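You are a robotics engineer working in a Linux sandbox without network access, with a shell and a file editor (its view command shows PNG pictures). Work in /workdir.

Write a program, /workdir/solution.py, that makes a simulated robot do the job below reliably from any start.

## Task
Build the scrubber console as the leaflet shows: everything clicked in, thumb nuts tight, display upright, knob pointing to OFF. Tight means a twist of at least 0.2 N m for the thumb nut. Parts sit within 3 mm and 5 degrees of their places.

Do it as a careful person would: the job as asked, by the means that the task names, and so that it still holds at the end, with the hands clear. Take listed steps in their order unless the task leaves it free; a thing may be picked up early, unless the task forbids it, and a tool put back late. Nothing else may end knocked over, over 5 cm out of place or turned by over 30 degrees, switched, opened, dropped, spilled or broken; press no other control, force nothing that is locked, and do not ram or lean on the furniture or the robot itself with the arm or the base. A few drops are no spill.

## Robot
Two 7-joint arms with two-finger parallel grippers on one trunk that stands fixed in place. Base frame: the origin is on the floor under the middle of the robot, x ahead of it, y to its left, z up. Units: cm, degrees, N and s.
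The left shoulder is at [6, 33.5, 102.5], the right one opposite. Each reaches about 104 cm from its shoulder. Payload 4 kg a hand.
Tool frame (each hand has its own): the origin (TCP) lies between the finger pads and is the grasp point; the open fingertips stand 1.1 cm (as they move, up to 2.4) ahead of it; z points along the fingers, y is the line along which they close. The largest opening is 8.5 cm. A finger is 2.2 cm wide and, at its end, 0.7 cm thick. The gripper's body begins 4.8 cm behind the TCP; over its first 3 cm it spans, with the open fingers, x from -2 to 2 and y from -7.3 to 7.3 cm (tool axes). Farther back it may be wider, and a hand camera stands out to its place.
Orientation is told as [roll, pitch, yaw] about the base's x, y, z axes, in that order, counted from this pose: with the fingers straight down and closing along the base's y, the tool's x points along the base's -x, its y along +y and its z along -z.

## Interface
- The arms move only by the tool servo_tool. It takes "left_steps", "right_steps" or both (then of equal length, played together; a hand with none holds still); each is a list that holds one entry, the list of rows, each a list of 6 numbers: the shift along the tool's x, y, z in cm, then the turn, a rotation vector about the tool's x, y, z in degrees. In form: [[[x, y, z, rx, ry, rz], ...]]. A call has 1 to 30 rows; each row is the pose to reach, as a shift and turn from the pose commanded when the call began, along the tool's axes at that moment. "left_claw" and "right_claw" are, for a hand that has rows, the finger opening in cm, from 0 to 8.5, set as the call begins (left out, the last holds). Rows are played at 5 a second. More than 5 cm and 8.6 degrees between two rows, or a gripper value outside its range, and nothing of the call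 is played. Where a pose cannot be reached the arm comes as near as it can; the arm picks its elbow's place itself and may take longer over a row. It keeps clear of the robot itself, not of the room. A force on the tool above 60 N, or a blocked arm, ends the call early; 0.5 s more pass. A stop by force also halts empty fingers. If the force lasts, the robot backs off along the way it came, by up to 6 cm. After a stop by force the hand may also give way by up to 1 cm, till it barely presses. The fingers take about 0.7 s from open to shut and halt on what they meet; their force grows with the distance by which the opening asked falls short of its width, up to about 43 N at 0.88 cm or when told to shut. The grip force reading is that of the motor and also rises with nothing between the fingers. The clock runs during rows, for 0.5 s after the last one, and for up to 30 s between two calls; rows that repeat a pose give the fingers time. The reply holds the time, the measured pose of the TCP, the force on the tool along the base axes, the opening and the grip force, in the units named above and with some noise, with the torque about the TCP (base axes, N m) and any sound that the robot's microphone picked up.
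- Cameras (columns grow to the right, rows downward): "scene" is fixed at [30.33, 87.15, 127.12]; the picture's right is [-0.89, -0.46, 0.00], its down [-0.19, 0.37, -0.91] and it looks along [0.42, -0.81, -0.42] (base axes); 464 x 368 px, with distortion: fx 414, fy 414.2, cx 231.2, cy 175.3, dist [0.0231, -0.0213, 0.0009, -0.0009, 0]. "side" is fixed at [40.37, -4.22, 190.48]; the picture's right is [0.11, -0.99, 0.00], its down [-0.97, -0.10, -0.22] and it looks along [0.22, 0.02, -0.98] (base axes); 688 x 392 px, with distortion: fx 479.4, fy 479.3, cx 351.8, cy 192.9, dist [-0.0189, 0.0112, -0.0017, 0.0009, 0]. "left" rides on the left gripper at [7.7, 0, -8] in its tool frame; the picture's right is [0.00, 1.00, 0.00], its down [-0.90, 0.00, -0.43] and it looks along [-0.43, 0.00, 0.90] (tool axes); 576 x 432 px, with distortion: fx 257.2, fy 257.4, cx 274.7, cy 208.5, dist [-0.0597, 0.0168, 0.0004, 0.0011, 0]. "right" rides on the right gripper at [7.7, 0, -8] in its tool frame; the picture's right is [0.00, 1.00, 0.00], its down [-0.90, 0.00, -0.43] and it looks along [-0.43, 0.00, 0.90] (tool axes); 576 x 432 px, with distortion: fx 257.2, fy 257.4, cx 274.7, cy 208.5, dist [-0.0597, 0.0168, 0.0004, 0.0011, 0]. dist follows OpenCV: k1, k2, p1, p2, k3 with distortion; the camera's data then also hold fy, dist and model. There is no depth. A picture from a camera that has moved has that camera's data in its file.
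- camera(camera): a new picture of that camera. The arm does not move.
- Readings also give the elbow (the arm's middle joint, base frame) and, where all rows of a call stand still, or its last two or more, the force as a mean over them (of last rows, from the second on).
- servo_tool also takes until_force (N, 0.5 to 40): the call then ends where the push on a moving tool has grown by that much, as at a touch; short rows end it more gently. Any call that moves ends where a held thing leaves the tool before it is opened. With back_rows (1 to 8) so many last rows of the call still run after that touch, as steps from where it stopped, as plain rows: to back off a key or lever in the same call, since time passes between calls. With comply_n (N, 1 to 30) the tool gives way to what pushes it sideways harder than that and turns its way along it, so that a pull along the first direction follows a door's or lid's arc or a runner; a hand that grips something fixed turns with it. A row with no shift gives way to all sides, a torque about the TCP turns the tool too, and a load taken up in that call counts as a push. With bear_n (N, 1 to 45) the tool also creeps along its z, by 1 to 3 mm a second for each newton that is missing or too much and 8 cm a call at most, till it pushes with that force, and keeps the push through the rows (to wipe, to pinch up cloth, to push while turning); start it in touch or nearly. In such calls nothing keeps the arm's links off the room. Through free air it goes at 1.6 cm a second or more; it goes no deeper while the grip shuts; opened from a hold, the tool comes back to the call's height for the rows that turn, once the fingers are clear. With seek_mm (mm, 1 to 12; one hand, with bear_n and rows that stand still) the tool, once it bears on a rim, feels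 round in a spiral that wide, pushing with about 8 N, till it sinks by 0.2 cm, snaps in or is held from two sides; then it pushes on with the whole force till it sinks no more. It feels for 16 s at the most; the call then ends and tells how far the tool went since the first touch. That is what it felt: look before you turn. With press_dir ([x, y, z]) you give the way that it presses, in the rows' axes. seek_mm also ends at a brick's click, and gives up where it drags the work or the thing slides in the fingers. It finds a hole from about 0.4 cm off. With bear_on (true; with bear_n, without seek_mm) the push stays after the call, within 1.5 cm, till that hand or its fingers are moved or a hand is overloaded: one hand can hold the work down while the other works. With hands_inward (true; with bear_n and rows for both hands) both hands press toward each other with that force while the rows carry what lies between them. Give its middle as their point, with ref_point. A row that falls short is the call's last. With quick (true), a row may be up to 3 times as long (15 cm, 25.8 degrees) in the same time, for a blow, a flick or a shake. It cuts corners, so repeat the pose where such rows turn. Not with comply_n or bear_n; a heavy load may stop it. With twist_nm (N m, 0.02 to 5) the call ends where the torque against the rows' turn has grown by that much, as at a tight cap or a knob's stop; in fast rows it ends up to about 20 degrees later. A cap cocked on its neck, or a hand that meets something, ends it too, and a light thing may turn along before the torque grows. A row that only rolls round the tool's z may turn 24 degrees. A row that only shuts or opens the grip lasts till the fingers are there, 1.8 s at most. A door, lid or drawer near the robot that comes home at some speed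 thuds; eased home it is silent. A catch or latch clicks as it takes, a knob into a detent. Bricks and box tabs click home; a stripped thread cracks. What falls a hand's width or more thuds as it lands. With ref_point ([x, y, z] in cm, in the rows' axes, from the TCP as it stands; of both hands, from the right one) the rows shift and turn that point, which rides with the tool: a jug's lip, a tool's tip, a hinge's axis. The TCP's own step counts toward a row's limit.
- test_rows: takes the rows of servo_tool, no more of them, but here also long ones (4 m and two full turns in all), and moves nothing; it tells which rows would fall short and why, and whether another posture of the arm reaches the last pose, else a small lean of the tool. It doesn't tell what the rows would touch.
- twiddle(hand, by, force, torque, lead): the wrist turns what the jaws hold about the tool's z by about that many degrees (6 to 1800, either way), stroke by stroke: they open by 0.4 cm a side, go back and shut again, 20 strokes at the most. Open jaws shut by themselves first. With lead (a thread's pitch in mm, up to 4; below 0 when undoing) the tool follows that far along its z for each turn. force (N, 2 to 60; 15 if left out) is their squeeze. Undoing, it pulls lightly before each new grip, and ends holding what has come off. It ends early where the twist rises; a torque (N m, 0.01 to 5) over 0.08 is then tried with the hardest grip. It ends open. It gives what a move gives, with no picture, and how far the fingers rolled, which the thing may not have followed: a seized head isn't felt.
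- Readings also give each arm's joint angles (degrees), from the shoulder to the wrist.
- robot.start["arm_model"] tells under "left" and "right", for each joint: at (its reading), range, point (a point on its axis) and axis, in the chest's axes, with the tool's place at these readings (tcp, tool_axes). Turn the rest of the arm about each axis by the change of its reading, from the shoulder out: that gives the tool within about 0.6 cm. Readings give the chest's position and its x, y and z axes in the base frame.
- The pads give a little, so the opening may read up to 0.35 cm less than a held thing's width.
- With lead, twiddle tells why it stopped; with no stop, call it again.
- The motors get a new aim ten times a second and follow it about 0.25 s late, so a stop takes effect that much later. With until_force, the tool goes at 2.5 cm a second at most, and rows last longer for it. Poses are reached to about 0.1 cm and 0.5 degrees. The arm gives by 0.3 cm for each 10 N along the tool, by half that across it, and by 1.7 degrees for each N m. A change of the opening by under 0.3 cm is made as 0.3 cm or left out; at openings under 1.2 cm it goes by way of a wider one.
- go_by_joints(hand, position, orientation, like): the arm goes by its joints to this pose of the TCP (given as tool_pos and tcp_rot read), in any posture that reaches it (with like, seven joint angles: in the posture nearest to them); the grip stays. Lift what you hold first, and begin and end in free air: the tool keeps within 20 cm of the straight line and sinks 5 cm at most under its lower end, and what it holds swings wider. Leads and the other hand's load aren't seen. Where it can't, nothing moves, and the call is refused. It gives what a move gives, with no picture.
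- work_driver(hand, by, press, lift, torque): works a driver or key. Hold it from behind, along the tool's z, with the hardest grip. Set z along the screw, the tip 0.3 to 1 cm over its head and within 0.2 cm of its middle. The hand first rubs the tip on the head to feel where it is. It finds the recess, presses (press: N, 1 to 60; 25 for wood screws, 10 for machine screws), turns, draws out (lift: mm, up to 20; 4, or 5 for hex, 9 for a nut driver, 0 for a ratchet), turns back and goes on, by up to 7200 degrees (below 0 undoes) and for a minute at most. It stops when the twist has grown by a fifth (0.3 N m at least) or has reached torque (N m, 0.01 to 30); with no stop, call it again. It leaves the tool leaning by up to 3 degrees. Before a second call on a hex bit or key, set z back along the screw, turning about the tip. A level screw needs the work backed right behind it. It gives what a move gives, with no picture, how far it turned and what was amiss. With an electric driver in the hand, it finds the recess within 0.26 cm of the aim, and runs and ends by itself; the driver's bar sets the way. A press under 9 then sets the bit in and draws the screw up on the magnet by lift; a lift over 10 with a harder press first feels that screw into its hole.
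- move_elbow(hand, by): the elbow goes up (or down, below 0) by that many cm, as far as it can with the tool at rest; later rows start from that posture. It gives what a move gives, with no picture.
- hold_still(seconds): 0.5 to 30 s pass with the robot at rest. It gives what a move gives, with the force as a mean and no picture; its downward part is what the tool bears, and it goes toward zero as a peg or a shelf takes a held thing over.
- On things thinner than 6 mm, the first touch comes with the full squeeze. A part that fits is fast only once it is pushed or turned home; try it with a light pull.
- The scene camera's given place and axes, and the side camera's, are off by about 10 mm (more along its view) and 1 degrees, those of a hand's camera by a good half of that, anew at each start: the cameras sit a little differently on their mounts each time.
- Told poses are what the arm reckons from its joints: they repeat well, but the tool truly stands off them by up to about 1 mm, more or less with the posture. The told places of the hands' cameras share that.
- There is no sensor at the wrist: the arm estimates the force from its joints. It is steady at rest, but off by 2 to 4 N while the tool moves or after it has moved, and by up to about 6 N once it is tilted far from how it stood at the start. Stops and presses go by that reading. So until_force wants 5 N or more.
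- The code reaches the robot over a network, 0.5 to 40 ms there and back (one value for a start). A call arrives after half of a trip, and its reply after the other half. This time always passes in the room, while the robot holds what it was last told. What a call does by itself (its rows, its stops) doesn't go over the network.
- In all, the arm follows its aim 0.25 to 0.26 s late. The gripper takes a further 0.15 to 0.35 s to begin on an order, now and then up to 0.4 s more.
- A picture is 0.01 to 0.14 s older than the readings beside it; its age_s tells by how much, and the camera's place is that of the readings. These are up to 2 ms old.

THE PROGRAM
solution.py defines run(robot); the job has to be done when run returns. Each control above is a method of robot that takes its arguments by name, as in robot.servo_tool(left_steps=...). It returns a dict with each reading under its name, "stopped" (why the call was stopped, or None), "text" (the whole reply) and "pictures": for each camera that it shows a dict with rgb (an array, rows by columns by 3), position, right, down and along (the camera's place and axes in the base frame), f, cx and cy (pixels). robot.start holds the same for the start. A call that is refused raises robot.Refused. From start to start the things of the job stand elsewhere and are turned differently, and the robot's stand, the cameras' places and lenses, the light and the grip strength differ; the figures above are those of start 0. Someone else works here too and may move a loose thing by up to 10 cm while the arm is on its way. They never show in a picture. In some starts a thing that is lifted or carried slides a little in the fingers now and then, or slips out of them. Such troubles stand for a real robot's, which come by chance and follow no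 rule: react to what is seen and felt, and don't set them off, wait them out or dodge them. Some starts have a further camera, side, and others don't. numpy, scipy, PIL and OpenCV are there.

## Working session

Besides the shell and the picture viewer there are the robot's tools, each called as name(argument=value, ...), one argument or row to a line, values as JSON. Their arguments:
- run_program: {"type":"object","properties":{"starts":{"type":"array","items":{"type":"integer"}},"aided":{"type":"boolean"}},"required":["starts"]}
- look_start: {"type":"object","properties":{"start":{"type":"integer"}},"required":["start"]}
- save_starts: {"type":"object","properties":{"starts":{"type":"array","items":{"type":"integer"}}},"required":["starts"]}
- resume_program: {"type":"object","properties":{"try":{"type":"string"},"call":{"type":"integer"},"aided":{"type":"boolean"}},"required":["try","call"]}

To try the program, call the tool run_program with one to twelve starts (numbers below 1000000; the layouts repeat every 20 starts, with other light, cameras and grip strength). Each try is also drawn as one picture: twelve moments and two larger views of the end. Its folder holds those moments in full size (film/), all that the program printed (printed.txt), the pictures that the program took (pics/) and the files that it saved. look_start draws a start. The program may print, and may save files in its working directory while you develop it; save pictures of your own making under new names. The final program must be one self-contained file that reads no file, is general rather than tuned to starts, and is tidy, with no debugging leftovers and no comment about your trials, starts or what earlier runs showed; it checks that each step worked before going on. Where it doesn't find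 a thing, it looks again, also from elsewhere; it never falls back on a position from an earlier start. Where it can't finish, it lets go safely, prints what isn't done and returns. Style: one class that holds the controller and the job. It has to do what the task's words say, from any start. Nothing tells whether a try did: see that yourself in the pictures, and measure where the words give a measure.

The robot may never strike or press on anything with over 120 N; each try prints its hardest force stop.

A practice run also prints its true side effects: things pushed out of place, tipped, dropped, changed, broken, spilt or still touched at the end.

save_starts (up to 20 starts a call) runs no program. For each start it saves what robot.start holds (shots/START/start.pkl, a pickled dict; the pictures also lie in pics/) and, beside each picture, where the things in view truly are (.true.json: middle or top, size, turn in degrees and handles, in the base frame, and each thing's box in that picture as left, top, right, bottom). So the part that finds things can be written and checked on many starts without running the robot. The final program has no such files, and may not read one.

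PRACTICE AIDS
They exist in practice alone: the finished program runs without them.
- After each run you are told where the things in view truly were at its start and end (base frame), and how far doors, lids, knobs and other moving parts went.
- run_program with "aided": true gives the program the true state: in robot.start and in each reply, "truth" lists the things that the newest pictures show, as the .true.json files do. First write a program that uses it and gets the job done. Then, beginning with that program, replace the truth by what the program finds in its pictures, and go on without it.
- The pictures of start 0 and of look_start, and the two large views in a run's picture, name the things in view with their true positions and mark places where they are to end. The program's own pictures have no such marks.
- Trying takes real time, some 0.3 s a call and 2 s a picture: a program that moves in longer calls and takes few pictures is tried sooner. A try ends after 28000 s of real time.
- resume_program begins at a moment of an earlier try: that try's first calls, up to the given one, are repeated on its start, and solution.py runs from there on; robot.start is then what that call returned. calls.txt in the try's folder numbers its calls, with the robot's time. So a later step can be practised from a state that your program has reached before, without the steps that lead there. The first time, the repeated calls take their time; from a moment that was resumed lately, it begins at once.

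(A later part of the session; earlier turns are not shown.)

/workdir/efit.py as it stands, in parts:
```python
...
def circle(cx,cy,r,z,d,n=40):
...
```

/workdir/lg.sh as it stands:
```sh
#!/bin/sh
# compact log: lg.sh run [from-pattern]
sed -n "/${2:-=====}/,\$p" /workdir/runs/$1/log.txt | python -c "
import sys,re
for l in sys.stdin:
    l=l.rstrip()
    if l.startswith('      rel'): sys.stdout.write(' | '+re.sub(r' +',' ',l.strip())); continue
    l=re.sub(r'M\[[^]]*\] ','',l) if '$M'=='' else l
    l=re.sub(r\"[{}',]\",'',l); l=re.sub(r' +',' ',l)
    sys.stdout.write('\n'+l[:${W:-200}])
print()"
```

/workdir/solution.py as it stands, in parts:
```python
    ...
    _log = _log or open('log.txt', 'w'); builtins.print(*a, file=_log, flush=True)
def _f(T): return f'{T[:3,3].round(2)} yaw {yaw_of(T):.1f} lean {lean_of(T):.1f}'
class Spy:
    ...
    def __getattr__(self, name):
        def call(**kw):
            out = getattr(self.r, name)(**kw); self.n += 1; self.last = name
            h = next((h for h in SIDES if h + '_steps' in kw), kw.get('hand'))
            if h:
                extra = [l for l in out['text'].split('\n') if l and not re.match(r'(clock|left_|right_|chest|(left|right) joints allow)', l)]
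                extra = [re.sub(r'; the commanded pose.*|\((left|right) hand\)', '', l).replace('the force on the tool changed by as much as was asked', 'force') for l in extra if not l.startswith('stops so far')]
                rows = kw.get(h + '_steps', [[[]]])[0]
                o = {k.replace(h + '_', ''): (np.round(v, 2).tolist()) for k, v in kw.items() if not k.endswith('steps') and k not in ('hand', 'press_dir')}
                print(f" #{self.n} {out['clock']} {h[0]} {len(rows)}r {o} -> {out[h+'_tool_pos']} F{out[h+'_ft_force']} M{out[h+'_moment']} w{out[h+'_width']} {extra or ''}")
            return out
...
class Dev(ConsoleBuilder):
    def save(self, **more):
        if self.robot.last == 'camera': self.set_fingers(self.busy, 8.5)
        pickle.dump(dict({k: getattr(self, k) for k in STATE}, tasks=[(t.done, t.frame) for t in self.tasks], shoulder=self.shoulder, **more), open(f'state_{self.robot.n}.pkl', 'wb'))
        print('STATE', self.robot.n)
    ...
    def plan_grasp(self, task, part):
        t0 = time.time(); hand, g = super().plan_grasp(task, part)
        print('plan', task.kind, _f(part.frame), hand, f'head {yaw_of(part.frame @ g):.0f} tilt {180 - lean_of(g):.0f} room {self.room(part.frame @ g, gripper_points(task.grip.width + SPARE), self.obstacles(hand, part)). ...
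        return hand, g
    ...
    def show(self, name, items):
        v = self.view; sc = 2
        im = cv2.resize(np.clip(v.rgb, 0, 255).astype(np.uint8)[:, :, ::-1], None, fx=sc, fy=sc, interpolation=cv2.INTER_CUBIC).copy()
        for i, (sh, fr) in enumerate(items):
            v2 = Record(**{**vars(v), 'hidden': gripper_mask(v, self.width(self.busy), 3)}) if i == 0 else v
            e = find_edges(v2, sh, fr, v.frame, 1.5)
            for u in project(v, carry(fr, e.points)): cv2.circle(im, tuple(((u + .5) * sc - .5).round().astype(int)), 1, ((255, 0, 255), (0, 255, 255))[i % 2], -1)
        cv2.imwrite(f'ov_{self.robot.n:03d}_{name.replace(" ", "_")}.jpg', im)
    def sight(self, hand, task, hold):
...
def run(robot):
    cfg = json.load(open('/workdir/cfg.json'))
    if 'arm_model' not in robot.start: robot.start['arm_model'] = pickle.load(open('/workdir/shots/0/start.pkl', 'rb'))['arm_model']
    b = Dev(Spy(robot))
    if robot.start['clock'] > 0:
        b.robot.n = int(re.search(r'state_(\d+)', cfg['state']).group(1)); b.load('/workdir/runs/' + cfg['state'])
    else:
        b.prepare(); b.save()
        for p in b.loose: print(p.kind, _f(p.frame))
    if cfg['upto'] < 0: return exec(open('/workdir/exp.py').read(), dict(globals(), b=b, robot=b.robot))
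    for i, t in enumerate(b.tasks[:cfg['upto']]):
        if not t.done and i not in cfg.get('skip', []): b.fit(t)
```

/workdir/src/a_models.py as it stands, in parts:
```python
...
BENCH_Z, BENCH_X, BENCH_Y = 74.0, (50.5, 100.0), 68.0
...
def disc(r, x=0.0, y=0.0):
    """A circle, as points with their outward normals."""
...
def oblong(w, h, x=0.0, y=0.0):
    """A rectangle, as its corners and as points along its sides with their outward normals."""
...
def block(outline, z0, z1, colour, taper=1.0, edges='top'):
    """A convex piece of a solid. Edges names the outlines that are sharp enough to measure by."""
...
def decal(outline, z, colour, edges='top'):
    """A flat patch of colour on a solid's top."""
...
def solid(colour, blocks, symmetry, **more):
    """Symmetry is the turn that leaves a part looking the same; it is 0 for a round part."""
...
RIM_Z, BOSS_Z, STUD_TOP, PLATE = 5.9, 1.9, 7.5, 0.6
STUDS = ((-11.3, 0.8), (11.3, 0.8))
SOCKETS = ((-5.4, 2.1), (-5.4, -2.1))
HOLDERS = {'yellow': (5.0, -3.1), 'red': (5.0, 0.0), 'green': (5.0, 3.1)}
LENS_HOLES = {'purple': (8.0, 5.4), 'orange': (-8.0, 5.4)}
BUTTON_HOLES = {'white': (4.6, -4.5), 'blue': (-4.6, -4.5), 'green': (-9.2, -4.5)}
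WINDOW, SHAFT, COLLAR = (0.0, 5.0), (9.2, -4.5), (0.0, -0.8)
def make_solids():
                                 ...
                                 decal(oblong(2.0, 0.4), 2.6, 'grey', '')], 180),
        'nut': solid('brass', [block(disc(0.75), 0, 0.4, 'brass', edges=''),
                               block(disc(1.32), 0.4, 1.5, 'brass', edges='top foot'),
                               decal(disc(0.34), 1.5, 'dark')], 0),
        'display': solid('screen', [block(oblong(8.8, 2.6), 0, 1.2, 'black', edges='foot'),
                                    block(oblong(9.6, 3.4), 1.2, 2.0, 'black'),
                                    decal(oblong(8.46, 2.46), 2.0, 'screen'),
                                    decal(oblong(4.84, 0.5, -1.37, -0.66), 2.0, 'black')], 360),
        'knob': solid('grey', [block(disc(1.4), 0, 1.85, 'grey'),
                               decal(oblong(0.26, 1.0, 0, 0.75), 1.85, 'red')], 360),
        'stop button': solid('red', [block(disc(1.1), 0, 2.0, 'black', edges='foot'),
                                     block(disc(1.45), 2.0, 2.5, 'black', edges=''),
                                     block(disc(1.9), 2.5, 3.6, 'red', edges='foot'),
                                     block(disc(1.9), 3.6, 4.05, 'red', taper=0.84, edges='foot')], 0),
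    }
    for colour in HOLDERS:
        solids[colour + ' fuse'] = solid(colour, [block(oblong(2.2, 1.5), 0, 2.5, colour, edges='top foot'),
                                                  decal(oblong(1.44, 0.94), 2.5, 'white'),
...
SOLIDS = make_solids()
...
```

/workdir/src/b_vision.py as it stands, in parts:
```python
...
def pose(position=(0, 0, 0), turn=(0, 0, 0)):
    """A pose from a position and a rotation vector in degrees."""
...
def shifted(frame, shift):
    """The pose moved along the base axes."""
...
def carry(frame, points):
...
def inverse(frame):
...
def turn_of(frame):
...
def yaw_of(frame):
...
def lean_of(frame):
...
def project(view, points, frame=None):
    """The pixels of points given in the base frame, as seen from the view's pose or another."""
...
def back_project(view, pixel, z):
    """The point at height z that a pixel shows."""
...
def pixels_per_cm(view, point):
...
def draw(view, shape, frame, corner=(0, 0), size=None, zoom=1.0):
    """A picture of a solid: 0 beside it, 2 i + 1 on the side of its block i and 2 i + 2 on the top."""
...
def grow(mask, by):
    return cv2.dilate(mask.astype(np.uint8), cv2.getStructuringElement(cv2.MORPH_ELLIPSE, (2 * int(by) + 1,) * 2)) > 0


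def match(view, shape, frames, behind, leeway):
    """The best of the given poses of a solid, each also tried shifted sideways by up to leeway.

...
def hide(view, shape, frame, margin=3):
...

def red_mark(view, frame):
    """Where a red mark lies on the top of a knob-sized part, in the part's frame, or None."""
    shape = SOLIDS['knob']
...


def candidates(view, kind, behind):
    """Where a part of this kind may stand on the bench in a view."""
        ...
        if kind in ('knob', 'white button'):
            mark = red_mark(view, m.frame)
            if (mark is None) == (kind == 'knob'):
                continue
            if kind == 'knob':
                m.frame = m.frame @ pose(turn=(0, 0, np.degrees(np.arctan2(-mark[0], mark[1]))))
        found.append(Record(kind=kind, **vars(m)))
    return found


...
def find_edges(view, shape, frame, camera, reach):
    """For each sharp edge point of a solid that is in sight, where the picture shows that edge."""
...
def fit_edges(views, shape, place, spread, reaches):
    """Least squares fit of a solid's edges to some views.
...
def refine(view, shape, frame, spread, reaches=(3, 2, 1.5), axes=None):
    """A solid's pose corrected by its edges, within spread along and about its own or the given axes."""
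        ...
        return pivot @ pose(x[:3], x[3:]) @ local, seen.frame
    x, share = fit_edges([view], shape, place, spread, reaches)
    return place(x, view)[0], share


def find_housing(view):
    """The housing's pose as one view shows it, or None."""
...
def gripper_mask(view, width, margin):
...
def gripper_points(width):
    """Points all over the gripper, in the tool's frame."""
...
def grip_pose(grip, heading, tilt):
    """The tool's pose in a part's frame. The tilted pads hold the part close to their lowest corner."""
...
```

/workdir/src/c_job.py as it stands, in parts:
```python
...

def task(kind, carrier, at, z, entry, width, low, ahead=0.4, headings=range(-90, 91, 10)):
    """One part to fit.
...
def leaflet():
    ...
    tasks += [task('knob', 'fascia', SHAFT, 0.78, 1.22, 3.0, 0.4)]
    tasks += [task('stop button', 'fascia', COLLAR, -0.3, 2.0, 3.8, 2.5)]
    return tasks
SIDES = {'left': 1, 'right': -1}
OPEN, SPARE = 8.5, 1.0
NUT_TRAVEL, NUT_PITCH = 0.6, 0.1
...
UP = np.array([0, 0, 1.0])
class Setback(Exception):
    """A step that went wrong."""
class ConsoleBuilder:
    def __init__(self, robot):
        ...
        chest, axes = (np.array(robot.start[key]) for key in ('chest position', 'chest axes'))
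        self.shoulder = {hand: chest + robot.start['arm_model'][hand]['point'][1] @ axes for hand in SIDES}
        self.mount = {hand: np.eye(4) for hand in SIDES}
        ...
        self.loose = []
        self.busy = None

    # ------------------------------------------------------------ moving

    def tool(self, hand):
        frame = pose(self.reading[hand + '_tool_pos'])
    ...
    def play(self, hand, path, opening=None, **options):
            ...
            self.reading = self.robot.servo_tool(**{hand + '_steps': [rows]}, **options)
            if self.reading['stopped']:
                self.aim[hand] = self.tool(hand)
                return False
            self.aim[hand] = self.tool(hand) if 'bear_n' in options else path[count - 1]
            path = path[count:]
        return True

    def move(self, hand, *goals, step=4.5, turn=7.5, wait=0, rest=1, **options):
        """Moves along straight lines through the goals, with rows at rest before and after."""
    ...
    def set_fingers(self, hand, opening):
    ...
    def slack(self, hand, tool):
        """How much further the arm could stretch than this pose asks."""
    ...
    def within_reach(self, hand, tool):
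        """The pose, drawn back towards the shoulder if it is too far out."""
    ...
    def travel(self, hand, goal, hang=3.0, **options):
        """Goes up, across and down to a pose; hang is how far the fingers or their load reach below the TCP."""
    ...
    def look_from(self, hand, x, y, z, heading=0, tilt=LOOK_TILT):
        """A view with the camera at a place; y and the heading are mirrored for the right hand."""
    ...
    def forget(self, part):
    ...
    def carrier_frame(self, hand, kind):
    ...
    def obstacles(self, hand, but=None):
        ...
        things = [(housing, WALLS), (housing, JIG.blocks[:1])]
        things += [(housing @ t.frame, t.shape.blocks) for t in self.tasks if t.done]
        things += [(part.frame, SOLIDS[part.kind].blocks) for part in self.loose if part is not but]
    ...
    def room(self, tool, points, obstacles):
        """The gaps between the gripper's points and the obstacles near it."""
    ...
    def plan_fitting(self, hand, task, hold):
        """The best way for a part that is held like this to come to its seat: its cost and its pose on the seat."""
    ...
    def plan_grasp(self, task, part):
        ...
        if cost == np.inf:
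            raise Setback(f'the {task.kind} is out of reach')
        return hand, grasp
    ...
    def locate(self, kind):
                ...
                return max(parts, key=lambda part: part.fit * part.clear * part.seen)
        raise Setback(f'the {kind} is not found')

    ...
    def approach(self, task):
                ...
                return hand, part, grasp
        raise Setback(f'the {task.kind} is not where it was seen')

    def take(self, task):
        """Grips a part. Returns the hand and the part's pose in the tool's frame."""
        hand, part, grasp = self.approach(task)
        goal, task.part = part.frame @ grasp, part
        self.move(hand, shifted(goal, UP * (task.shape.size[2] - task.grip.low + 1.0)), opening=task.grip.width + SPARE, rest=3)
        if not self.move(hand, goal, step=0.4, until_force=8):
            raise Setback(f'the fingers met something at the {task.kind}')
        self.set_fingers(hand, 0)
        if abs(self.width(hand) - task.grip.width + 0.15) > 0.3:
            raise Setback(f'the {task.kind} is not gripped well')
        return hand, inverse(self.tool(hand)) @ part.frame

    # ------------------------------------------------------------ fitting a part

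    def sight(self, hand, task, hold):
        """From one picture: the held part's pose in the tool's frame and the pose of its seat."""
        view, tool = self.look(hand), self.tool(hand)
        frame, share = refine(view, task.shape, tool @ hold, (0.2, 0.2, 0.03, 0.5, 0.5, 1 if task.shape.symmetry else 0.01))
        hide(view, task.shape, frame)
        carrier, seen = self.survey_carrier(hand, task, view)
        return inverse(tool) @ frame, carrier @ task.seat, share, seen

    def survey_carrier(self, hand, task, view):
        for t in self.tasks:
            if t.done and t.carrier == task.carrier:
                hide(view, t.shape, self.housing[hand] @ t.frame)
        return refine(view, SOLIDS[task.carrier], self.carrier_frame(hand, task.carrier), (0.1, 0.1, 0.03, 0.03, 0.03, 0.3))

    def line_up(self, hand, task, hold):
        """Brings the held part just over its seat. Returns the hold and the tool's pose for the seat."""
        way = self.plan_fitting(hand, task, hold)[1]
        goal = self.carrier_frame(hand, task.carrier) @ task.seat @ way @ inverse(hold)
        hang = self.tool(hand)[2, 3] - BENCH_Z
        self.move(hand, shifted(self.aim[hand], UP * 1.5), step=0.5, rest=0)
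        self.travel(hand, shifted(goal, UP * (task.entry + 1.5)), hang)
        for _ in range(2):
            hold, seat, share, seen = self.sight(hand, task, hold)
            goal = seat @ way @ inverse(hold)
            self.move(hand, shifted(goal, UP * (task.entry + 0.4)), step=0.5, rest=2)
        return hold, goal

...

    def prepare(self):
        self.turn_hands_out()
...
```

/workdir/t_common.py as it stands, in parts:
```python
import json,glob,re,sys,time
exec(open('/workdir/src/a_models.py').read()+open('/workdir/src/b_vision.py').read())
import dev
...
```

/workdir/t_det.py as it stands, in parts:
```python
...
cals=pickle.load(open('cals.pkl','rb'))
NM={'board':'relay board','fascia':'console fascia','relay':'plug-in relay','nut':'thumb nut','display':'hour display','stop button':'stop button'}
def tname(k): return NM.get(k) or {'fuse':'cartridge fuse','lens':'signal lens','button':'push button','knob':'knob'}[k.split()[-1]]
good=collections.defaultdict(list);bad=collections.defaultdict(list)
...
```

```bash
cd /workdir && python - <<'E'
s=open('src/a_models.py').read()
s=s.replace("""        'knob': solid('grey', [block(disc(1.4), 0, 1.85, 'grey'),
                               decal(oblong(0.26, 1.0, 0, 0.75), 1.85, 'red')], 360),""",
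"""        'knob': solid('grey', [block(disc(1.43), 0, 1.55, 'grey'),
                               decal(oblong(0.25, 0.95, 0, 0.7), 1.8, 'red', '')], 360),""")
open('src/a_models.py','w').write(s)

s=open('src/b_vision.py').read()
a=s.index('def red_mark('); z=s.index('def candidates(')
s=s[:a]+'''def follow_pointer(view, frame):
    """The pose of a knob-sized part, turned so that its y runs along the red mark on its top; None if it has none."""
    shape = SOLIDS['knob']
    rows, columns = np.nonzero(grow(draw(view, shape, frame) == 0, 1) == 0)
    r, g, b = view.rgb[rows, columns].T
    redness = np.maximum(r - np.maximum(g, b) - 15, 0)
    top = carry(frame, (0, 0, shape.size[2]))
    if redness.sum() < 1.5 * pixels_per_cm(view, top) ** 2 or np.count_nonzero(redness) < 3:
        return None
    pixels = np.c_[columns, rows][redness > 0]
    mark = carry(inverse(frame), [back_project(view, pixel, top[2]) for pixel in pixels])[:, :2]
    along = np.linalg.eigh(np.cov(mark.T, aweights=redness[redness > 0]))[1][:, 1]
    x, y = along * np.sign(along @ mark.mean(0))
    return frame @ pose(turn=(0, 0, np.degrees(np.arctan2(-x, y))))


'''+s[z:]
s=s.replace("""            mark = red_mark(view, m.frame)
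            if (mark is None) == (kind == 'knob'):
                continue
            if kind == 'knob':
                m.frame = m.frame @ pose(turn=(0, 0, np.degrees(np.arctan2(-mark[0], mark[1]))))
""","""            pointed = follow_pointer(view, m.frame)
            if (pointed is None) == (kind == 'knob'):
                continue
            m.frame = m.frame if pointed is None else pointed
""")
s=s.replace("""    x, share = fit_edges([view], shape, place, spread, reaches)
    return place(x, view)[0], share
""","""    x, share = fit_edges([view], shape, place, spread, reaches)
    frame = place(x, view)[0]
    pointed = follow_pointer(view, frame) if shape is SOLIDS['knob'] else None
    return frame if pointed is None else pointed, share
""")
s=s.replace("astype(np.uint8)\n\n\n\ndef gripper_points","astype(np.uint8)\n\n\ndef gripper_points")
open('src/b_vision.py','w').write(s)

s=open('src/c_job.py').read()
a=s.index('def task('); z=s.index('SIDES = ')
s=s[:a]+'''def grip(width, low, ahead=0.4, headings=range(-90, 91, 10)):
    """A part is gripped where it has this width, from one of the headings.

    The pads' lowest corner is then low over the part's foot and ahead behind its middle.
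    """
    return Record(width=width, low=low, ahead=ahead, headings=headings)


def task(kind, carrier, at, z, entry, hold, rests=None):
    """One part to fit. Its seat is at (at, z) on the carrier, and its guide begins entry above that.

    It clicks into the seat, or else the hand leaves it when it rests no higher than this above the seat.
    """
    return Record(kind=kind, shape=SOLIDS[kind], carrier=carrier, seat=pose((*at, z)), entry=entry, grip=hold,
                  rests=rests, frame=None, done=False)


def leaflet():
    tasks = [task('board', 'housing', (0, 0), BOSS_Z, 1.2, grip(3.42, 1.0, 0.7, [0]), rests=0.35)]
    tasks += [task('relay', 'board', at, 0.5, 0.8, grip(2.8, 1.05, 0.6, (-90, 0, 90))) for at in SOCKETS]
    tasks += [task(colour + ' fuse', 'board', at, 0.5, 0.8, grip(2.2, 1.05, 0.6, [0])) for colour, at in HOLDERS.items()]
    tasks += [task('fascia', 'housing', (0, 0), RIM_Z, 1.6, grip(4.2, 0.8), rests=0.4)]
    tasks += [task('nut', 'fascia', at, PLATE, 1.0, grip(2.7, 0.4), rests=0.78) for at in STUDS]
    tasks += [task(colour + ' lens', 'fascia', at, -0.6, 1.2, grip(2.1, 1.35)) for colour, at in LENS_HOLES.items()]
    tasks += [task('display', 'fascia', WINDOW, -0.6, 1.2, grip(3.4, 1.15, 0.0, (-90, 90)), rests=0.8)]
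    tasks += [task(colour + ' button', 'fascia', at, -0.6, 1.2, grip(2.9, 1.35)) for colour, at in BUTTON_HOLES.items()]
    tasks += [task('knob', 'fascia', SHAFT, 0.78, 1.22, grip(3.0, 0.4))]
    tasks += [task('stop button', 'fascia', COLLAR, -0.2, 1.9, grip(3.8, 2.5))]
    return tasks


'''+s[z:]
s=s.replace("        self.busy = None\n\n    # ------------------------------------------------------------ moving","        self.busy = None\n        self.held = None\n        self.clicked = False\n\n    # ------------------------------------------------------------ moving")
s=s.replace("""            if self.reading['stopped']:
                self.aim[hand] = self.tool(hand)
                return False
            self.aim[hand] = self.tool(hand) if 'bear_n' in options else path[count - 1]
            path = path[count:]
        return True
""","""            self.clicked |= any(word in self.reading['text'] for word in ('snap', 'click'))
            stopped = self.reading['stopped']
            self.aim[hand] = self.tool(hand) if stopped else path[count - 1]
            if self.held and ('left the tool' in (stopped or '') or self.width(hand) < self.held.width - 0.7):
                raise Setback('it has left the fingers')
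            if stopped:
                return False
            path = path[count:]
        return True
""")
s=s.replace("[(housing @ t.frame, t.shape.blocks) for t in self.tasks if t.done]","[(housing @ t.frame, t.shape.blocks) for t in self.tasks if t.frame is not None]")
a=s.index('    def take(self'); z=s.index('    def prepare(self')
s=s[:a]+'''    def take(self, task):
        """Grips a part of the task's kind and notes how it sits in the fingers."""
        hand, part, grasp = self.approach(task)
        goal, width = part.frame @ grasp, task.grip.width
        self.move(hand, shifted(goal, UP * (task.shape.size[2] - task.grip.low + 1.0)), opening=width + SPARE, rest=3)
        if not self.move(hand, goal, step=0.4, until_force=8):
            raise Setback('the fingers met something')
        self.set_fingers(hand, 0)
        if abs(self.width(hand) - width + 0.05) > 0.3:
            self.set_fingers(hand, width + SPARE)
            raise Setback('the fingers did not get hold of it')
        self.forget(part)
        self.held = Record(part=part, width=width, hold=inverse(self.tool(hand)) @ part.frame)
        return hand

    def release(self, hand):
        width, self.held = self.held.width, None
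        self.set_fingers(hand, width + SPARE)
        self.move(hand, shifted(self.aim[hand], UP * 4), step=1)

    def put_down(self, hand, frame):
        """Sets the held part down on the bench in this pose."""
        part, goal = self.held.part, frame @ inverse(self.held.hold)
        self.move(hand, shifted(self.aim[hand], UP * 2), step=0.5, rest=0)
        self.travel(hand, shifted(goal, UP * 1.5), goal[2, 3] - BENCH_Z)
        self.move(hand, shifted(goal, -UP), step=0.2, until_force=6, rest=0)
        self.ease_off(hand, goal)
        self.release(hand)
        part.frame = frame
        self.loose.append(part)

    def let_go(self):
        """After a setback, frees the hand: what it still holds goes back to where it was taken from."""
        hand = self.busy
        if self.held and self.width(hand) > self.held.width - 0.7:
            try:
                return self.put_down(hand, self.held.part.frame)
            except Setback as trouble:
                print(f'Not put back: {trouble}.')
        if self.held:
            self.release(hand)

    # ------------------------------------------------------------ fitting a part

    def measure_carrier(self, hand, task, view):
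        """The pose of a task's seat as a view shows it."""
        for t in self.tasks:
            if t.frame is not None and t.carrier == task.carrier:
                hide(view, t.shape, self.housing[hand] @ t.frame)
        expected = self.carrier_frame(hand, task.carrier)
        frame, share = refine(view, SOLIDS[task.carrier], expected, (0.1, 0.1, 0.03, 0.03, 0.03, 0.3))
        return (frame if share > 0.4 else expected) @ task.seat

    def sight(self, hand, task):
        """From one picture, mends the held part's pose in the fingers and returns the pose of its seat."""
        view, tool = self.look(hand), self.tool(hand)
        spread = (0.2, 0.2, 0.03, 0.5, 0.5, 1 if task.shape.symmetry else 0.01)
        frame, share = refine(view, task.shape, tool @ self.held.hold, spread)
        self.held.hold = inverse(tool) @ frame
        hide(view, task.shape, frame)
        return self.measure_carrier(hand, task, view)

    def line_up(self, hand, task):
        """Brings the held part just over its seat. Returns the seat and the tool's pose for it."""
        way = self.plan_fitting(hand, task, self.held.hold)[1]
        goal = self.carrier_frame(hand, task.carrier) @ task.seat @ way @ inverse(self.held.hold)
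        hover = shifted(goal, UP * (task.entry + 1.5))
        self.move(hand, shifted(self.aim[hand], UP * 1.5), step=0.5, rest=0)
        if np.linalg.norm(self.aim[hand][:2, 3] - hover[:2, 3]) > 1:
            self.travel(hand, hover, inverse(self.held.hold)[2, 3])
        else:
            self.move(hand, hover, step=0.5, rest=2)
        for _ in range(2):
            seat = self.sight(hand, task)
            goal = seat @ way @ inverse(self.held.hold)
            self.move(hand, shifted(goal, UP * (task.entry + 0.4)), step=0.5, rest=2)
        return seat, goal

    def press(self, hand, goal, most):
        """Lowers the tool to the goal and presses on, step by step, till a click is heard; tells whether it was.

        The stretched arm bends under the load, so it is driven a little inwards and turned against that.
        Well short of the goal it presses only lightly.
        """
        back = (self.shoulder[hand] - goal[:3, 3]) * (1, 1, 0)
        back /= np.linalg.norm(back)
        self.clicked = False
        self.move(hand, shifted(goal, -0.4 * UP), step=0.15, until_force=6, rest=0)
        for _ in range(12):
            limit = most if self.tool(hand)[2, 3] - goal[2, 3] < 0.8 else min(most, 12)
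            more = min(7, limit + 1 - self.reading[hand + '_ft_force'][2])
            if self.clicked or more < 2:
                break
            turn = turn_of(goal @ inverse(self.tool(hand))) + 0.09 * more * np.cross(back, UP)
            aim = pose(turn=turn) @ self.aim[hand]
            aim[:3, 3] = self.aim[hand][:3, 3] + 0.08 * more * (0.24 * back - UP)
            if not self.move(hand, aim, step=0.2):
                break
        self.ease_off(hand, goal)
        return self.clicked

    def ease_off(self, hand, goal):
        """Takes the load off without moving the tool."""
        self.move(hand, shifted(goal, UP * (self.tool(hand)[2, 3] - goal[2, 3])), step=0.6)

    def place(self, task):
        """Takes a part, puts it into its seat and lets go of it."""
        hand = self.take(task)
        for _ in range(2):
            seat, goal = self.line_up(hand, task)
            clicked = self.press(hand, goal, 8 if task.rests else 32)
            if clicked or (task.rests and (self.tool(hand) @ self.held.hold - seat)[2, 3] < task.rests):
                task.frame = inverse(self.housing[hand]) @ self.carrier_frame(hand, task.carrier) @ task.seat
                return self.release(hand)
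        raise Setback('it does not go into its seat')

    def inspect(self, hand):
        """A view of the console from above."""
        return self.look_from(hand, 75, 0, 99, -15)

    def follow_housing(self, hand, view):
        """The housing has a little play in its jig."""
        frame, share = refine(view, SOLIDS['housing'], self.housing[hand], (0.2, 0.2, 0.02, 0.02, 0.02, 0.5))
        if share > 0.6:
            change = frame @ inverse(self.housing[hand])
            self.housing = {side: change @ self.housing[side] for side in SIDES}

    def check_seat(self, hand, task):
        """Makes sure that a part which only lies in its place does lie there."""
        seat = self.housing[hand] @ task.frame
        frame, share = refine(self.inspect(hand), task.shape, seat, (0.3, 0.3, 0.15, 2, 2, 2), (5, 3, 2, 1.5))
        error = inverse(seat) @ frame
        print('check', error[:3, 3], turn_of(error), share)
        if share < 0.5 or np.linalg.norm(error[:3, 3]) > 0.5 or np.linalg.norm(turn_of(error)) > 2.5:
            raise Setback('it does not lie in its place')

    def press_home(self, hand, task):
        """Presses on the middle of a part with the shut fingertips."""
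        goal = self.housing[hand] @ task.frame @ grip_pose(grip(0, task.shape.size[2], 0), -20 * SIDES[hand], 24)
        self.travel(hand, shifted(goal, UP * 1.5), opening=0)
        clicked = self.press(hand, goal, 32)
        self.move(hand, shifted(goal, UP * 3), step=0.6)
        if not clicked:
            raise Setback('it does not click in')

    def tighten(self, task):
        """Screws a nut down its stud, stroke by stroke, till the twist rises; then on till the fingers slip."""
        hand = max(SIDES, key=lambda side: SIDES[side] * (self.housing[side] @ task.frame)[1, 3])
        seat, wide = self.housing[hand] @ task.frame, task.grip.width + SPARE
        turned = stops = 0

        def grasp(heading):
            return shifted(seat @ grip_pose(task.grip, heading, 20), UP * max(0, NUT_TRAVEL - NUT_PITCH * turned / 360))

        def heading():
            return yaw_of(inverse(seat) @ self.aim[hand]) - 90

        def sweep(end):
            return [grasp(h) for h in np.linspace(heading(), end, int(abs(end - heading()) / 8) + 2)]

        def stroke(**options):
            self.play(hand, [self.aim[hand]] * 2 + sweep(first), wide)
            self.set_fingers(hand, 0)
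            if abs(self.width(hand) - task.grip.width) > 0.4:
                self.set_fingers(hand, wide)
                raise Setback('it is not on its stud')
            return self.play(hand, sweep(last), **options)
        headings = [h for h in range(-90, 91, 5) if self.slack(hand, grasp(h)) > 0.3]
        first, last, middle = max(headings), min(headings), np.mean(headings)
        self.travel(hand, self.within_reach(hand, shifted(grasp(middle), UP * 3)), opening=wide)
        seat = self.measure_carrier(hand, task, self.look(hand))
        self.move(hand, grasp(middle), step=0.4)
        while stops < 2 and turned < 8 * 360:
            free = stroke(twist_nm=0.22)
            turned += first - heading()
            stops = 0 if free or turned < 4.5 * 360 else stops + 1
            print('turned', round(turned), stops)
        for _ in range(2):
            stroke()
        self.set_fingers(hand, wide)
        self.move(hand, shifted(grasp(last), UP * 3), step=1)
        if stops < 2:
            raise Setback('it does not come tight')

    def fit(self, task):
        """Fits one part, with fresh tries after a setback."""
        if task.kind == 'fascia':
            self.follow_housing(self.busy, self.inspect(self.busy))
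        for _ in range(5):
            try:
                self.place(task)
                if task.carrier == 'housing':
                    self.check_seat(self.busy, task)
                elif task.kind == 'nut':
                    self.tighten(task)
                elif task.kind == 'display':
                    self.press_home(self.busy, task)
                task.done = True
                return
            except Setback as trouble:
                print(f'The {task.kind}: {trouble}.')
                task.frame = None
                self.let_go()

'''+s[z:]
s=s.replace("raise Setback(f'the {kind} is not found')","raise Setback('it is not found')").replace("raise Setback(f'the {task.kind} is not where it was seen')","raise Setback('it is not where it was seen')").replace("raise Setback(f'the {task.kind} is out of reach')","raise Setback('it is out of reach')")
open('src/c_job.py','w').write(s)
E
cat > src/z_dev.py <<'E'
import pickle, os, time, json, re
np.set_printoptions(suppress=True, precision=2, linewidth=200)
import builtins
_log = None
def print(*a):
    global _log
    _log = _log or open('log.txt', 'w'); builtins.print(*a, file=_log, flush=True)
def _f(T): return f'{T[:3,3].round(2)} yaw {yaw_of(T):.1f} lean {lean_of(T):.1f}'
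NAMES = {'board': 'relay board', 'fascia': 'console fascia', 'relay': 'plug-in relay', 'fuse': 'cartridge fuse', 'nut': 'thumb nut', 'lens': 'signal lens', 'display': 'hour display', 'button': 'push button', 'knob': 'water knob', 'stop button': 'stop button'}
class Spy:
    def __init__(self, robot, n=0): self.r, self.n, self.start, self.Refused, self.truth, self.last = robot, n, robot.start, robot.Refused, None, None
    def __getattr__(self, name):
        def call(**kw):
            out = getattr(self.r, name)(**kw); self.n += 1; self.last = name
            if name == 'camera':
                tr = out.get('truth'); self.truth = tr.get('things', tr) if isinstance(tr, dict) else tr
            h = next((h for h in SIDES if h + '_steps' in kw), kw.get('hand'))
            if h and name != 'test_rows':
                extra = [l for l in out['text'].split('\n') if l and not re.match(r'(clock|left_|right_|chest|(left|right) joints allow)', l)]
                extra = [re.sub(r'; the commanded pose.*|\((left|right) hand\)', '', l).replace('the force on the tool changed by as much as was asked', 'force') for l in extra if not l.startswith('stops so far')]
                rows = kw.get(h + '_steps', [[[]]])[0]
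                o = {k.replace(h + '_', ''): (np.round(v, 2).tolist()) for k, v in kw.items() if not k.endswith('steps') and k not in ('hand', 'press_dir')}
                print(f" #{self.n} {out['clock']} {h[0]} {len(rows)}r {o} -> {out[h+'_tool_pos']} F{out[h+'_ft_force']} M{out[h+'_moment']} w{out[h+'_width']} {extra or ''}")
            return out
        return call
STATE = ('aim', 'mount', 'housing', 'loose', 'busy')
class Dev(ConsoleBuilder):
    watch = None
    def save(self, **more):
        if self.robot.last == 'camera': self.set_fingers(self.busy, 8.5)
        pickle.dump(dict({k: getattr(self, k) for k in STATE}, tasks=[(t.done, t.frame) for t in self.tasks], shoulder=self.shoulder, **more), open(f'state_{self.robot.n}.pkl', 'wb'))
        print('STATE', self.robot.n)
    def load(self, f):
        d = pickle.load(open(f, 'rb'))
        for k in STATE + ('shoulder',): setattr(self, k, d[k])
        for t, (a, b) in zip(self.tasks, d['tasks']): t.done, t.frame = a, b
        return d
    def true(self, kind, near=None):
        name = NAMES.get(kind) or NAMES[kind.split()[-1]]
        l = [x for x in self.robot.truth or [] if x['name'] == name]
        if near is not None: l = sorted(l, key=lambda x: np.linalg.norm(np.array(x['centre']) - near))[:1]
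        return [(x['centre'], x['yaw'], x['tilt']) for x in l]
    def plan_grasp(self, task, part):
        t0 = time.time(); hand, g = super().plan_grasp(task, part)
        print('plan', task.kind, _f(part.frame), hand, f'head {yaw_of(part.frame @ g):.0f} tilt {180 - lean_of(g):.0f} room {self.room(part.frame @ g, gripper_points(task.grip.width + SPARE), self.obstacles(hand, part)).min():.2f} {time.time() - t0:.1f}s')
        return hand, g
    def approach(self, task):
        hand, part, g = super().approach(task)
        print('close', task.kind, _f(part.frame), 'true', self.true(task.kind, part.frame[:3, 3]))
        return hand, part, g
    def look(self, hand):
        self.view = super().look(hand); return self.view
    def show(self, name, items):
        v = self.view; sc = 2
        im = cv2.resize(np.clip(v.rgb, 0, 255).astype(np.uint8)[:, :, ::-1], None, fx=sc, fy=sc, interpolation=cv2.INTER_CUBIC).copy()
        for i, (sh, fr) in enumerate(items):
            v2 = Record(**{**vars(v), 'hidden': gripper_mask(v, self.width(self.busy), 3)}) if i == 0 else v
            e = find_edges(v2, sh, fr, v.frame, 1.5)
            for u in project(v, carry(fr, e.points)): cv2.circle(im, tuple(((u + .5) * sc - .5).round().astype(int)), 1, ((255, 0, 255), (0, 255, 255))[i % 2], -1)
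        cv2.imwrite(f'ov_{self.robot.n:03d}_{name.replace(" ", "_")}.jpg', im)
    def sight(self, hand, task):
        hold = self.held.hold
        seat = super().sight(hand, task); T = self.tool(hand); P = T @ self.held.hold
        v = Record(**{**vars(self.view), 'hidden': gripper_mask(self.view, self.width(hand), 3)})
        share = refine(v, task.shape, P, [0.001] * 6, (1.5,))[1]
        mid = carry(P, (0, 0, task.shape.size[2] / 2))
        print('sight', task.kind, 'mid', mid, f'yaw {yaw_of(P):.1f} lean {lean_of(P):.1f}', 'moved', (P - T @ hold)[:3, 3], f'share {share:.2f}', 'true', self.true(task.kind, mid), 'seat off', (seat - self.carrier_frame(hand, task.carrier) @ task.seat)[:3, 3])
        pickle.dump(dict(kind=task.kind, hand=hand, told=self.view.told, frame=self.view.frame, lens=v.lens, dist=v.dist, rgb=v.rgb.astype(np.float16), width=self.width(hand), tool=T, hold=hold, true=self.true(task.kind, mid), seat=seat), open(f'sight_{self.robot.n:03d}.pkl', 'wb'))
        self.show(task.kind, [(task.shape, P), (SOLIDS[task.carrier], seat @ inverse(task.seat))])
        self.watch = seat
        return seat
    def play(self, hand, path, *a, **k):
        r = super().play(hand, path, *a, **k)
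        if self.watch is not None and self.held:
            rel = inverse(self.watch) @ self.tool(hand) @ self.held.hold
            if rel[2, 3] < 2.5: print('      rel', rel[:3, 3], turn_of(rel))
        return r
    def tighten(self, task):
        if CFG.get('tighten', 1): super().tighten(task)
    def let_go(self):
        hand, held = self.busy, self.held
        lost = held and self.width(hand) < held.width - 0.7
        at = self.tool(hand)[:3, 3]
        super().let_go()
        if lost and CFG.get('stats'):
            print('LOST', held.part.kind, 'from', held.part.frame[:3, 3], 'at', at)
            for place in ((np.clip(at[0], 56, 80), at[1] * SIDES[hand], 100), (75, 0, 99, -15), (60, 5, 104)):
                self.look_from(hand, *place); print('  TRUE', self.true(held.part.kind))
    def fit(self, task):
        print('=====', task.kind); self.watch = None
        super().fit(task); self.save()
        if not task.done: print('FAILED', task.kind)
CFG = json.load(open('/workdir/cfg.json'))
def run(robot):
    cfg = CFG
    if 'arm_model' not in robot.start: robot.start['arm_model'] = pickle.load(open('/workdir/shots/0/start.pkl', 'rb'))['arm_model']
    b = Dev(Spy(robot))
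    if robot.start['clock'] > 0:
        b.robot.n = int(re.search(r'state_(\d+)', cfg['state']).group(1)); b.load('/workdir/runs/' + cfg['state'])
    else:
        b.prepare(); b.save()
        for p in b.loose: print(p.kind, _f(p.frame))
    if cfg['upto'] < 0: return exec(open('/workdir/exp.py').read(), dict(globals(), b=b, robot=b.robot))
    for i, t in enumerate(b.tasks[:cfg['upto']]):
        if not t.done and i not in cfg.get('skip', []):
            b.fit(t)
            if not t.done and t.carrier == 'housing': return
E
cat > mk.sh <<'E'
#!/bin/sh
# dev build: mk.sh UPTO [state] [skip list] [extra json]
cd /workdir; cat src/a_models.py src/b_vision.py src/c_job.py src/z_dev.py > solution.py; python -c "import ast;ast.parse(open('solution.py').read())"; python -m pyflakes solution.py 2>/dev/null | head
[ -n "$1" ] && echo "{\"upto\": $1, \"state\": \"$2\", \"skip\": [$3]${4:+, $4}}" > cfg.json; cat cfg.json
E
./mk.sh 17 016_start1/state_169.pkl 8,9,12,13,14,16 '"tighten": 0, "stats": 1'
```

```text
{"upto": 17, "state": "016_start1/state_169.pkl", "skip": [8,9,12,13,14,16], "tighten": 0, "stats": 1}
```

resume_program(
  try="016_start1",
  call=169,
  aided=true,
)

```text
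start 1: the program ran to its end; ended at 440 s after 87 calls; force stops 0; side effects: none; picture: runs/022_start1/film.png
truly, at the start (base frame, cm): relay board middle [84.8, -27.2, 75.2], turned -82.0 degrees; console fascia middle [78.6, 34.2, 75.0], turned -112.0 degrees; plug-in relay middle [60.0, 12.4, 75.3], turned -81.0 degrees; plug-in relay middle [59.7, 18.3, 75.3], turned -96.0 degrees; cartridge fuse middle [56.7, 27.0, 75.2], turned -74.0 degrees; cartridge fuse middle [61.2, 41.9, 75.2], turned -92.0 degrees; cartridge fuse middle [55.6, 22.6, 75.2], turned -83.0 degrees; thumb nut middle [74.0, -28.7, 74.7], turned -85.0 degrees; thumb nut middle [73.7, -21.1, 74.7], turned -102.0 degrees; push button middle [54.4, -28.2, 75.2], turned -121.0 degrees; push button middle [64.1, -25.6, 75.2], turned -107.0 degrees; push button middle [57.9, -38.0, 75.2], turned -65.0 degrees; signal lens middle [54.9, -13.8, 75.3], turned -65.0 degrees; signal lens middle [62.3, -18.6, 75.3], turned -99.0 degrees; stop button middle [66.2, -37.1, 76.0], turned -94.0 degrees; hour display middle [56.7, 3.2, 75.0], turned -112.0 degrees
truly, at the end (base frame, cm): relay board middle [75.9, 0.0, 77.1], turned -90.0 degrees; console fascia middle [75.9, 0.0, 81.0], turned -90.0 degrees; cartridge fuse middle [79.0, -5.0, 77.6], turned -90.0 degrees; thumb nut middle [76.8, 11.3, 81.9], turned -56.0 degrees; thumb nut middle [73.7, -21.1, 74.7], turned -102.0 degrees; push button middle [54.4, -28.2, 75.2], turned -121.0 degrees; push button middle [64.1, -25.6, 75.2], turned -107.0 degrees; push button middle [57.9, -38.0, 75.2], turned -65.0 degrees; signal lens middle [81.3, 8.0, 80.7], turned -45.0 degrees; signal lens middle [62.3, -18.6, 75.3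], turned -99.0 degrees; stop button middle [66.2, -37.1, 76.0], turned -94.0 degrees; hour display middle [80.9, 0.0, 80.6], turned -90.0 degrees; water knob middle [71.4, -9.2, 81.7], turned -90.0 degrees; console housing middle [76.0, 0.0, 78.1], turned -90.0 degrees; leaflet middle [103.0, -0.7, 87.3], turned -92.0 degrees
```

```bash
cd /workdir; cat runs/022_start1/printed.txt | tail; ./lg.sh 022_start1 | grep -v '^ #' | cut -c1-220 | head -40
```

```text
===== nut
plan nut [ 74.04 -28.63 74. ] yaw -90.1 lean 0.0 right head -0 tilt 28 room 3.24 0.9s
close nut [ 74.03 -28.71 74. ] yaw -89.8 lean 0.0 true [([74.0 -28.7 74.7] -85.0 0)]
sight nut mid [76.87 11.45 83.87] yaw -59.9 lean 0.3 moved [0.02 0.08 0. ] share 0.61 true [([76.8 11.4 83.9] -55.0 1)] seat off [-0.03 -0.03 0.05]
sight nut mid [76.76 11.32 82.82] yaw -59.9 lean 0.3 moved [-0.01 -0.03 -0. ] share 0.61 true [([76.7 11.3 82.8] -55.0 1)] seat off [-0.04 -0.03 0.04]
STATE 188
===== orange lens
plan orange lens [ 54.93 -13.55 74. ] yaw -90.1 lean 0.0 left head -40 tilt 20 room 6.10 1.2s
close orange lens [ 55.02 -13.79 74. ] yaw -90.1 lean 0.0 true [([54.9 -13.8 75.3] -65.0 0)]
sight orange lens mid [81.47 8.21 83.38] yaw -69.9 lean 0.3 moved [-0.06 0.14 0. ] share 0.94 true [([81.5 8.2 83.4] -45.0 0)] seat off [-0.15 -0.03 0.05]
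sight orange lens mid [81.34 8.01 82.29] yaw -70.0 lean 0.3 moved [ 0.01 0.03 -0. ] share 0.94 true [([81.3 7.9 82.3] -45.0 0)] seat off [-0.17 -0.02 0.06]
STATE 208
===== display
plan display [56.56 3.19 74. ] yaw -114.0 lean 0.0 right head 66 tilt 40 room 1.48 0.2s
close display [56.74 3.26 74. ] yaw -111.6 lean 0.0 true [([56.7 3.2 75.0] -112.0 0)]
sight display mid [80.98 0.05 83.45] yaw -89.9 lean 9.9 moved [ 0.07 -0.01 0.02] share 1.00 true [([80.9 0.0 83.4] -90.0 10)] seat off [-0.15 -0.02 0.03]
sight display mid [80.78 0.01 82.37] yaw -90.0 lean 9.9 moved [-0.02 0.01 0.01] share 0.99 true [([80.7 -0.1 82.4] -90.0 10)] seat off [-0.16 0.02 0.03]
STATE 236
===== knob
plan knob [ 61.62 -44.85 74. ] yaw -34.6 lean 0.0 right head 35 tilt 16 room 3.22 2.2s
close knob [ 61.71 -44.75 74. ] yaw -28.7 lean 0.0 true [([61.7 -44.8 74.9] -29.0 0)]
sight knob mid [71.53 -9.2 84.45] yaw -90.0 lean 0.1 moved [-0.04 -0.02 0. ] share 0.62 true [([71.5 -9.2 84.4] -90.0 0)] seat off [-0.18 0.01 0.09]
sight knob mid [71.35 -9.22 83.39] yaw -90.0 lean 0.1 moved [0. 0. 0.] share 0.90 true [([71.3 -9.2 83.4] -90.0 0)] seat off [-0.16 0.02 0.11]
STATE 256
```

```bash
cd /workdir
./mk.sh 17 "" "" '"tighten": 0, "stats": 1'
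```

```text
{"upto": 17, "state": "", "skip": [], "tighten": 0, "stats": 1}
```

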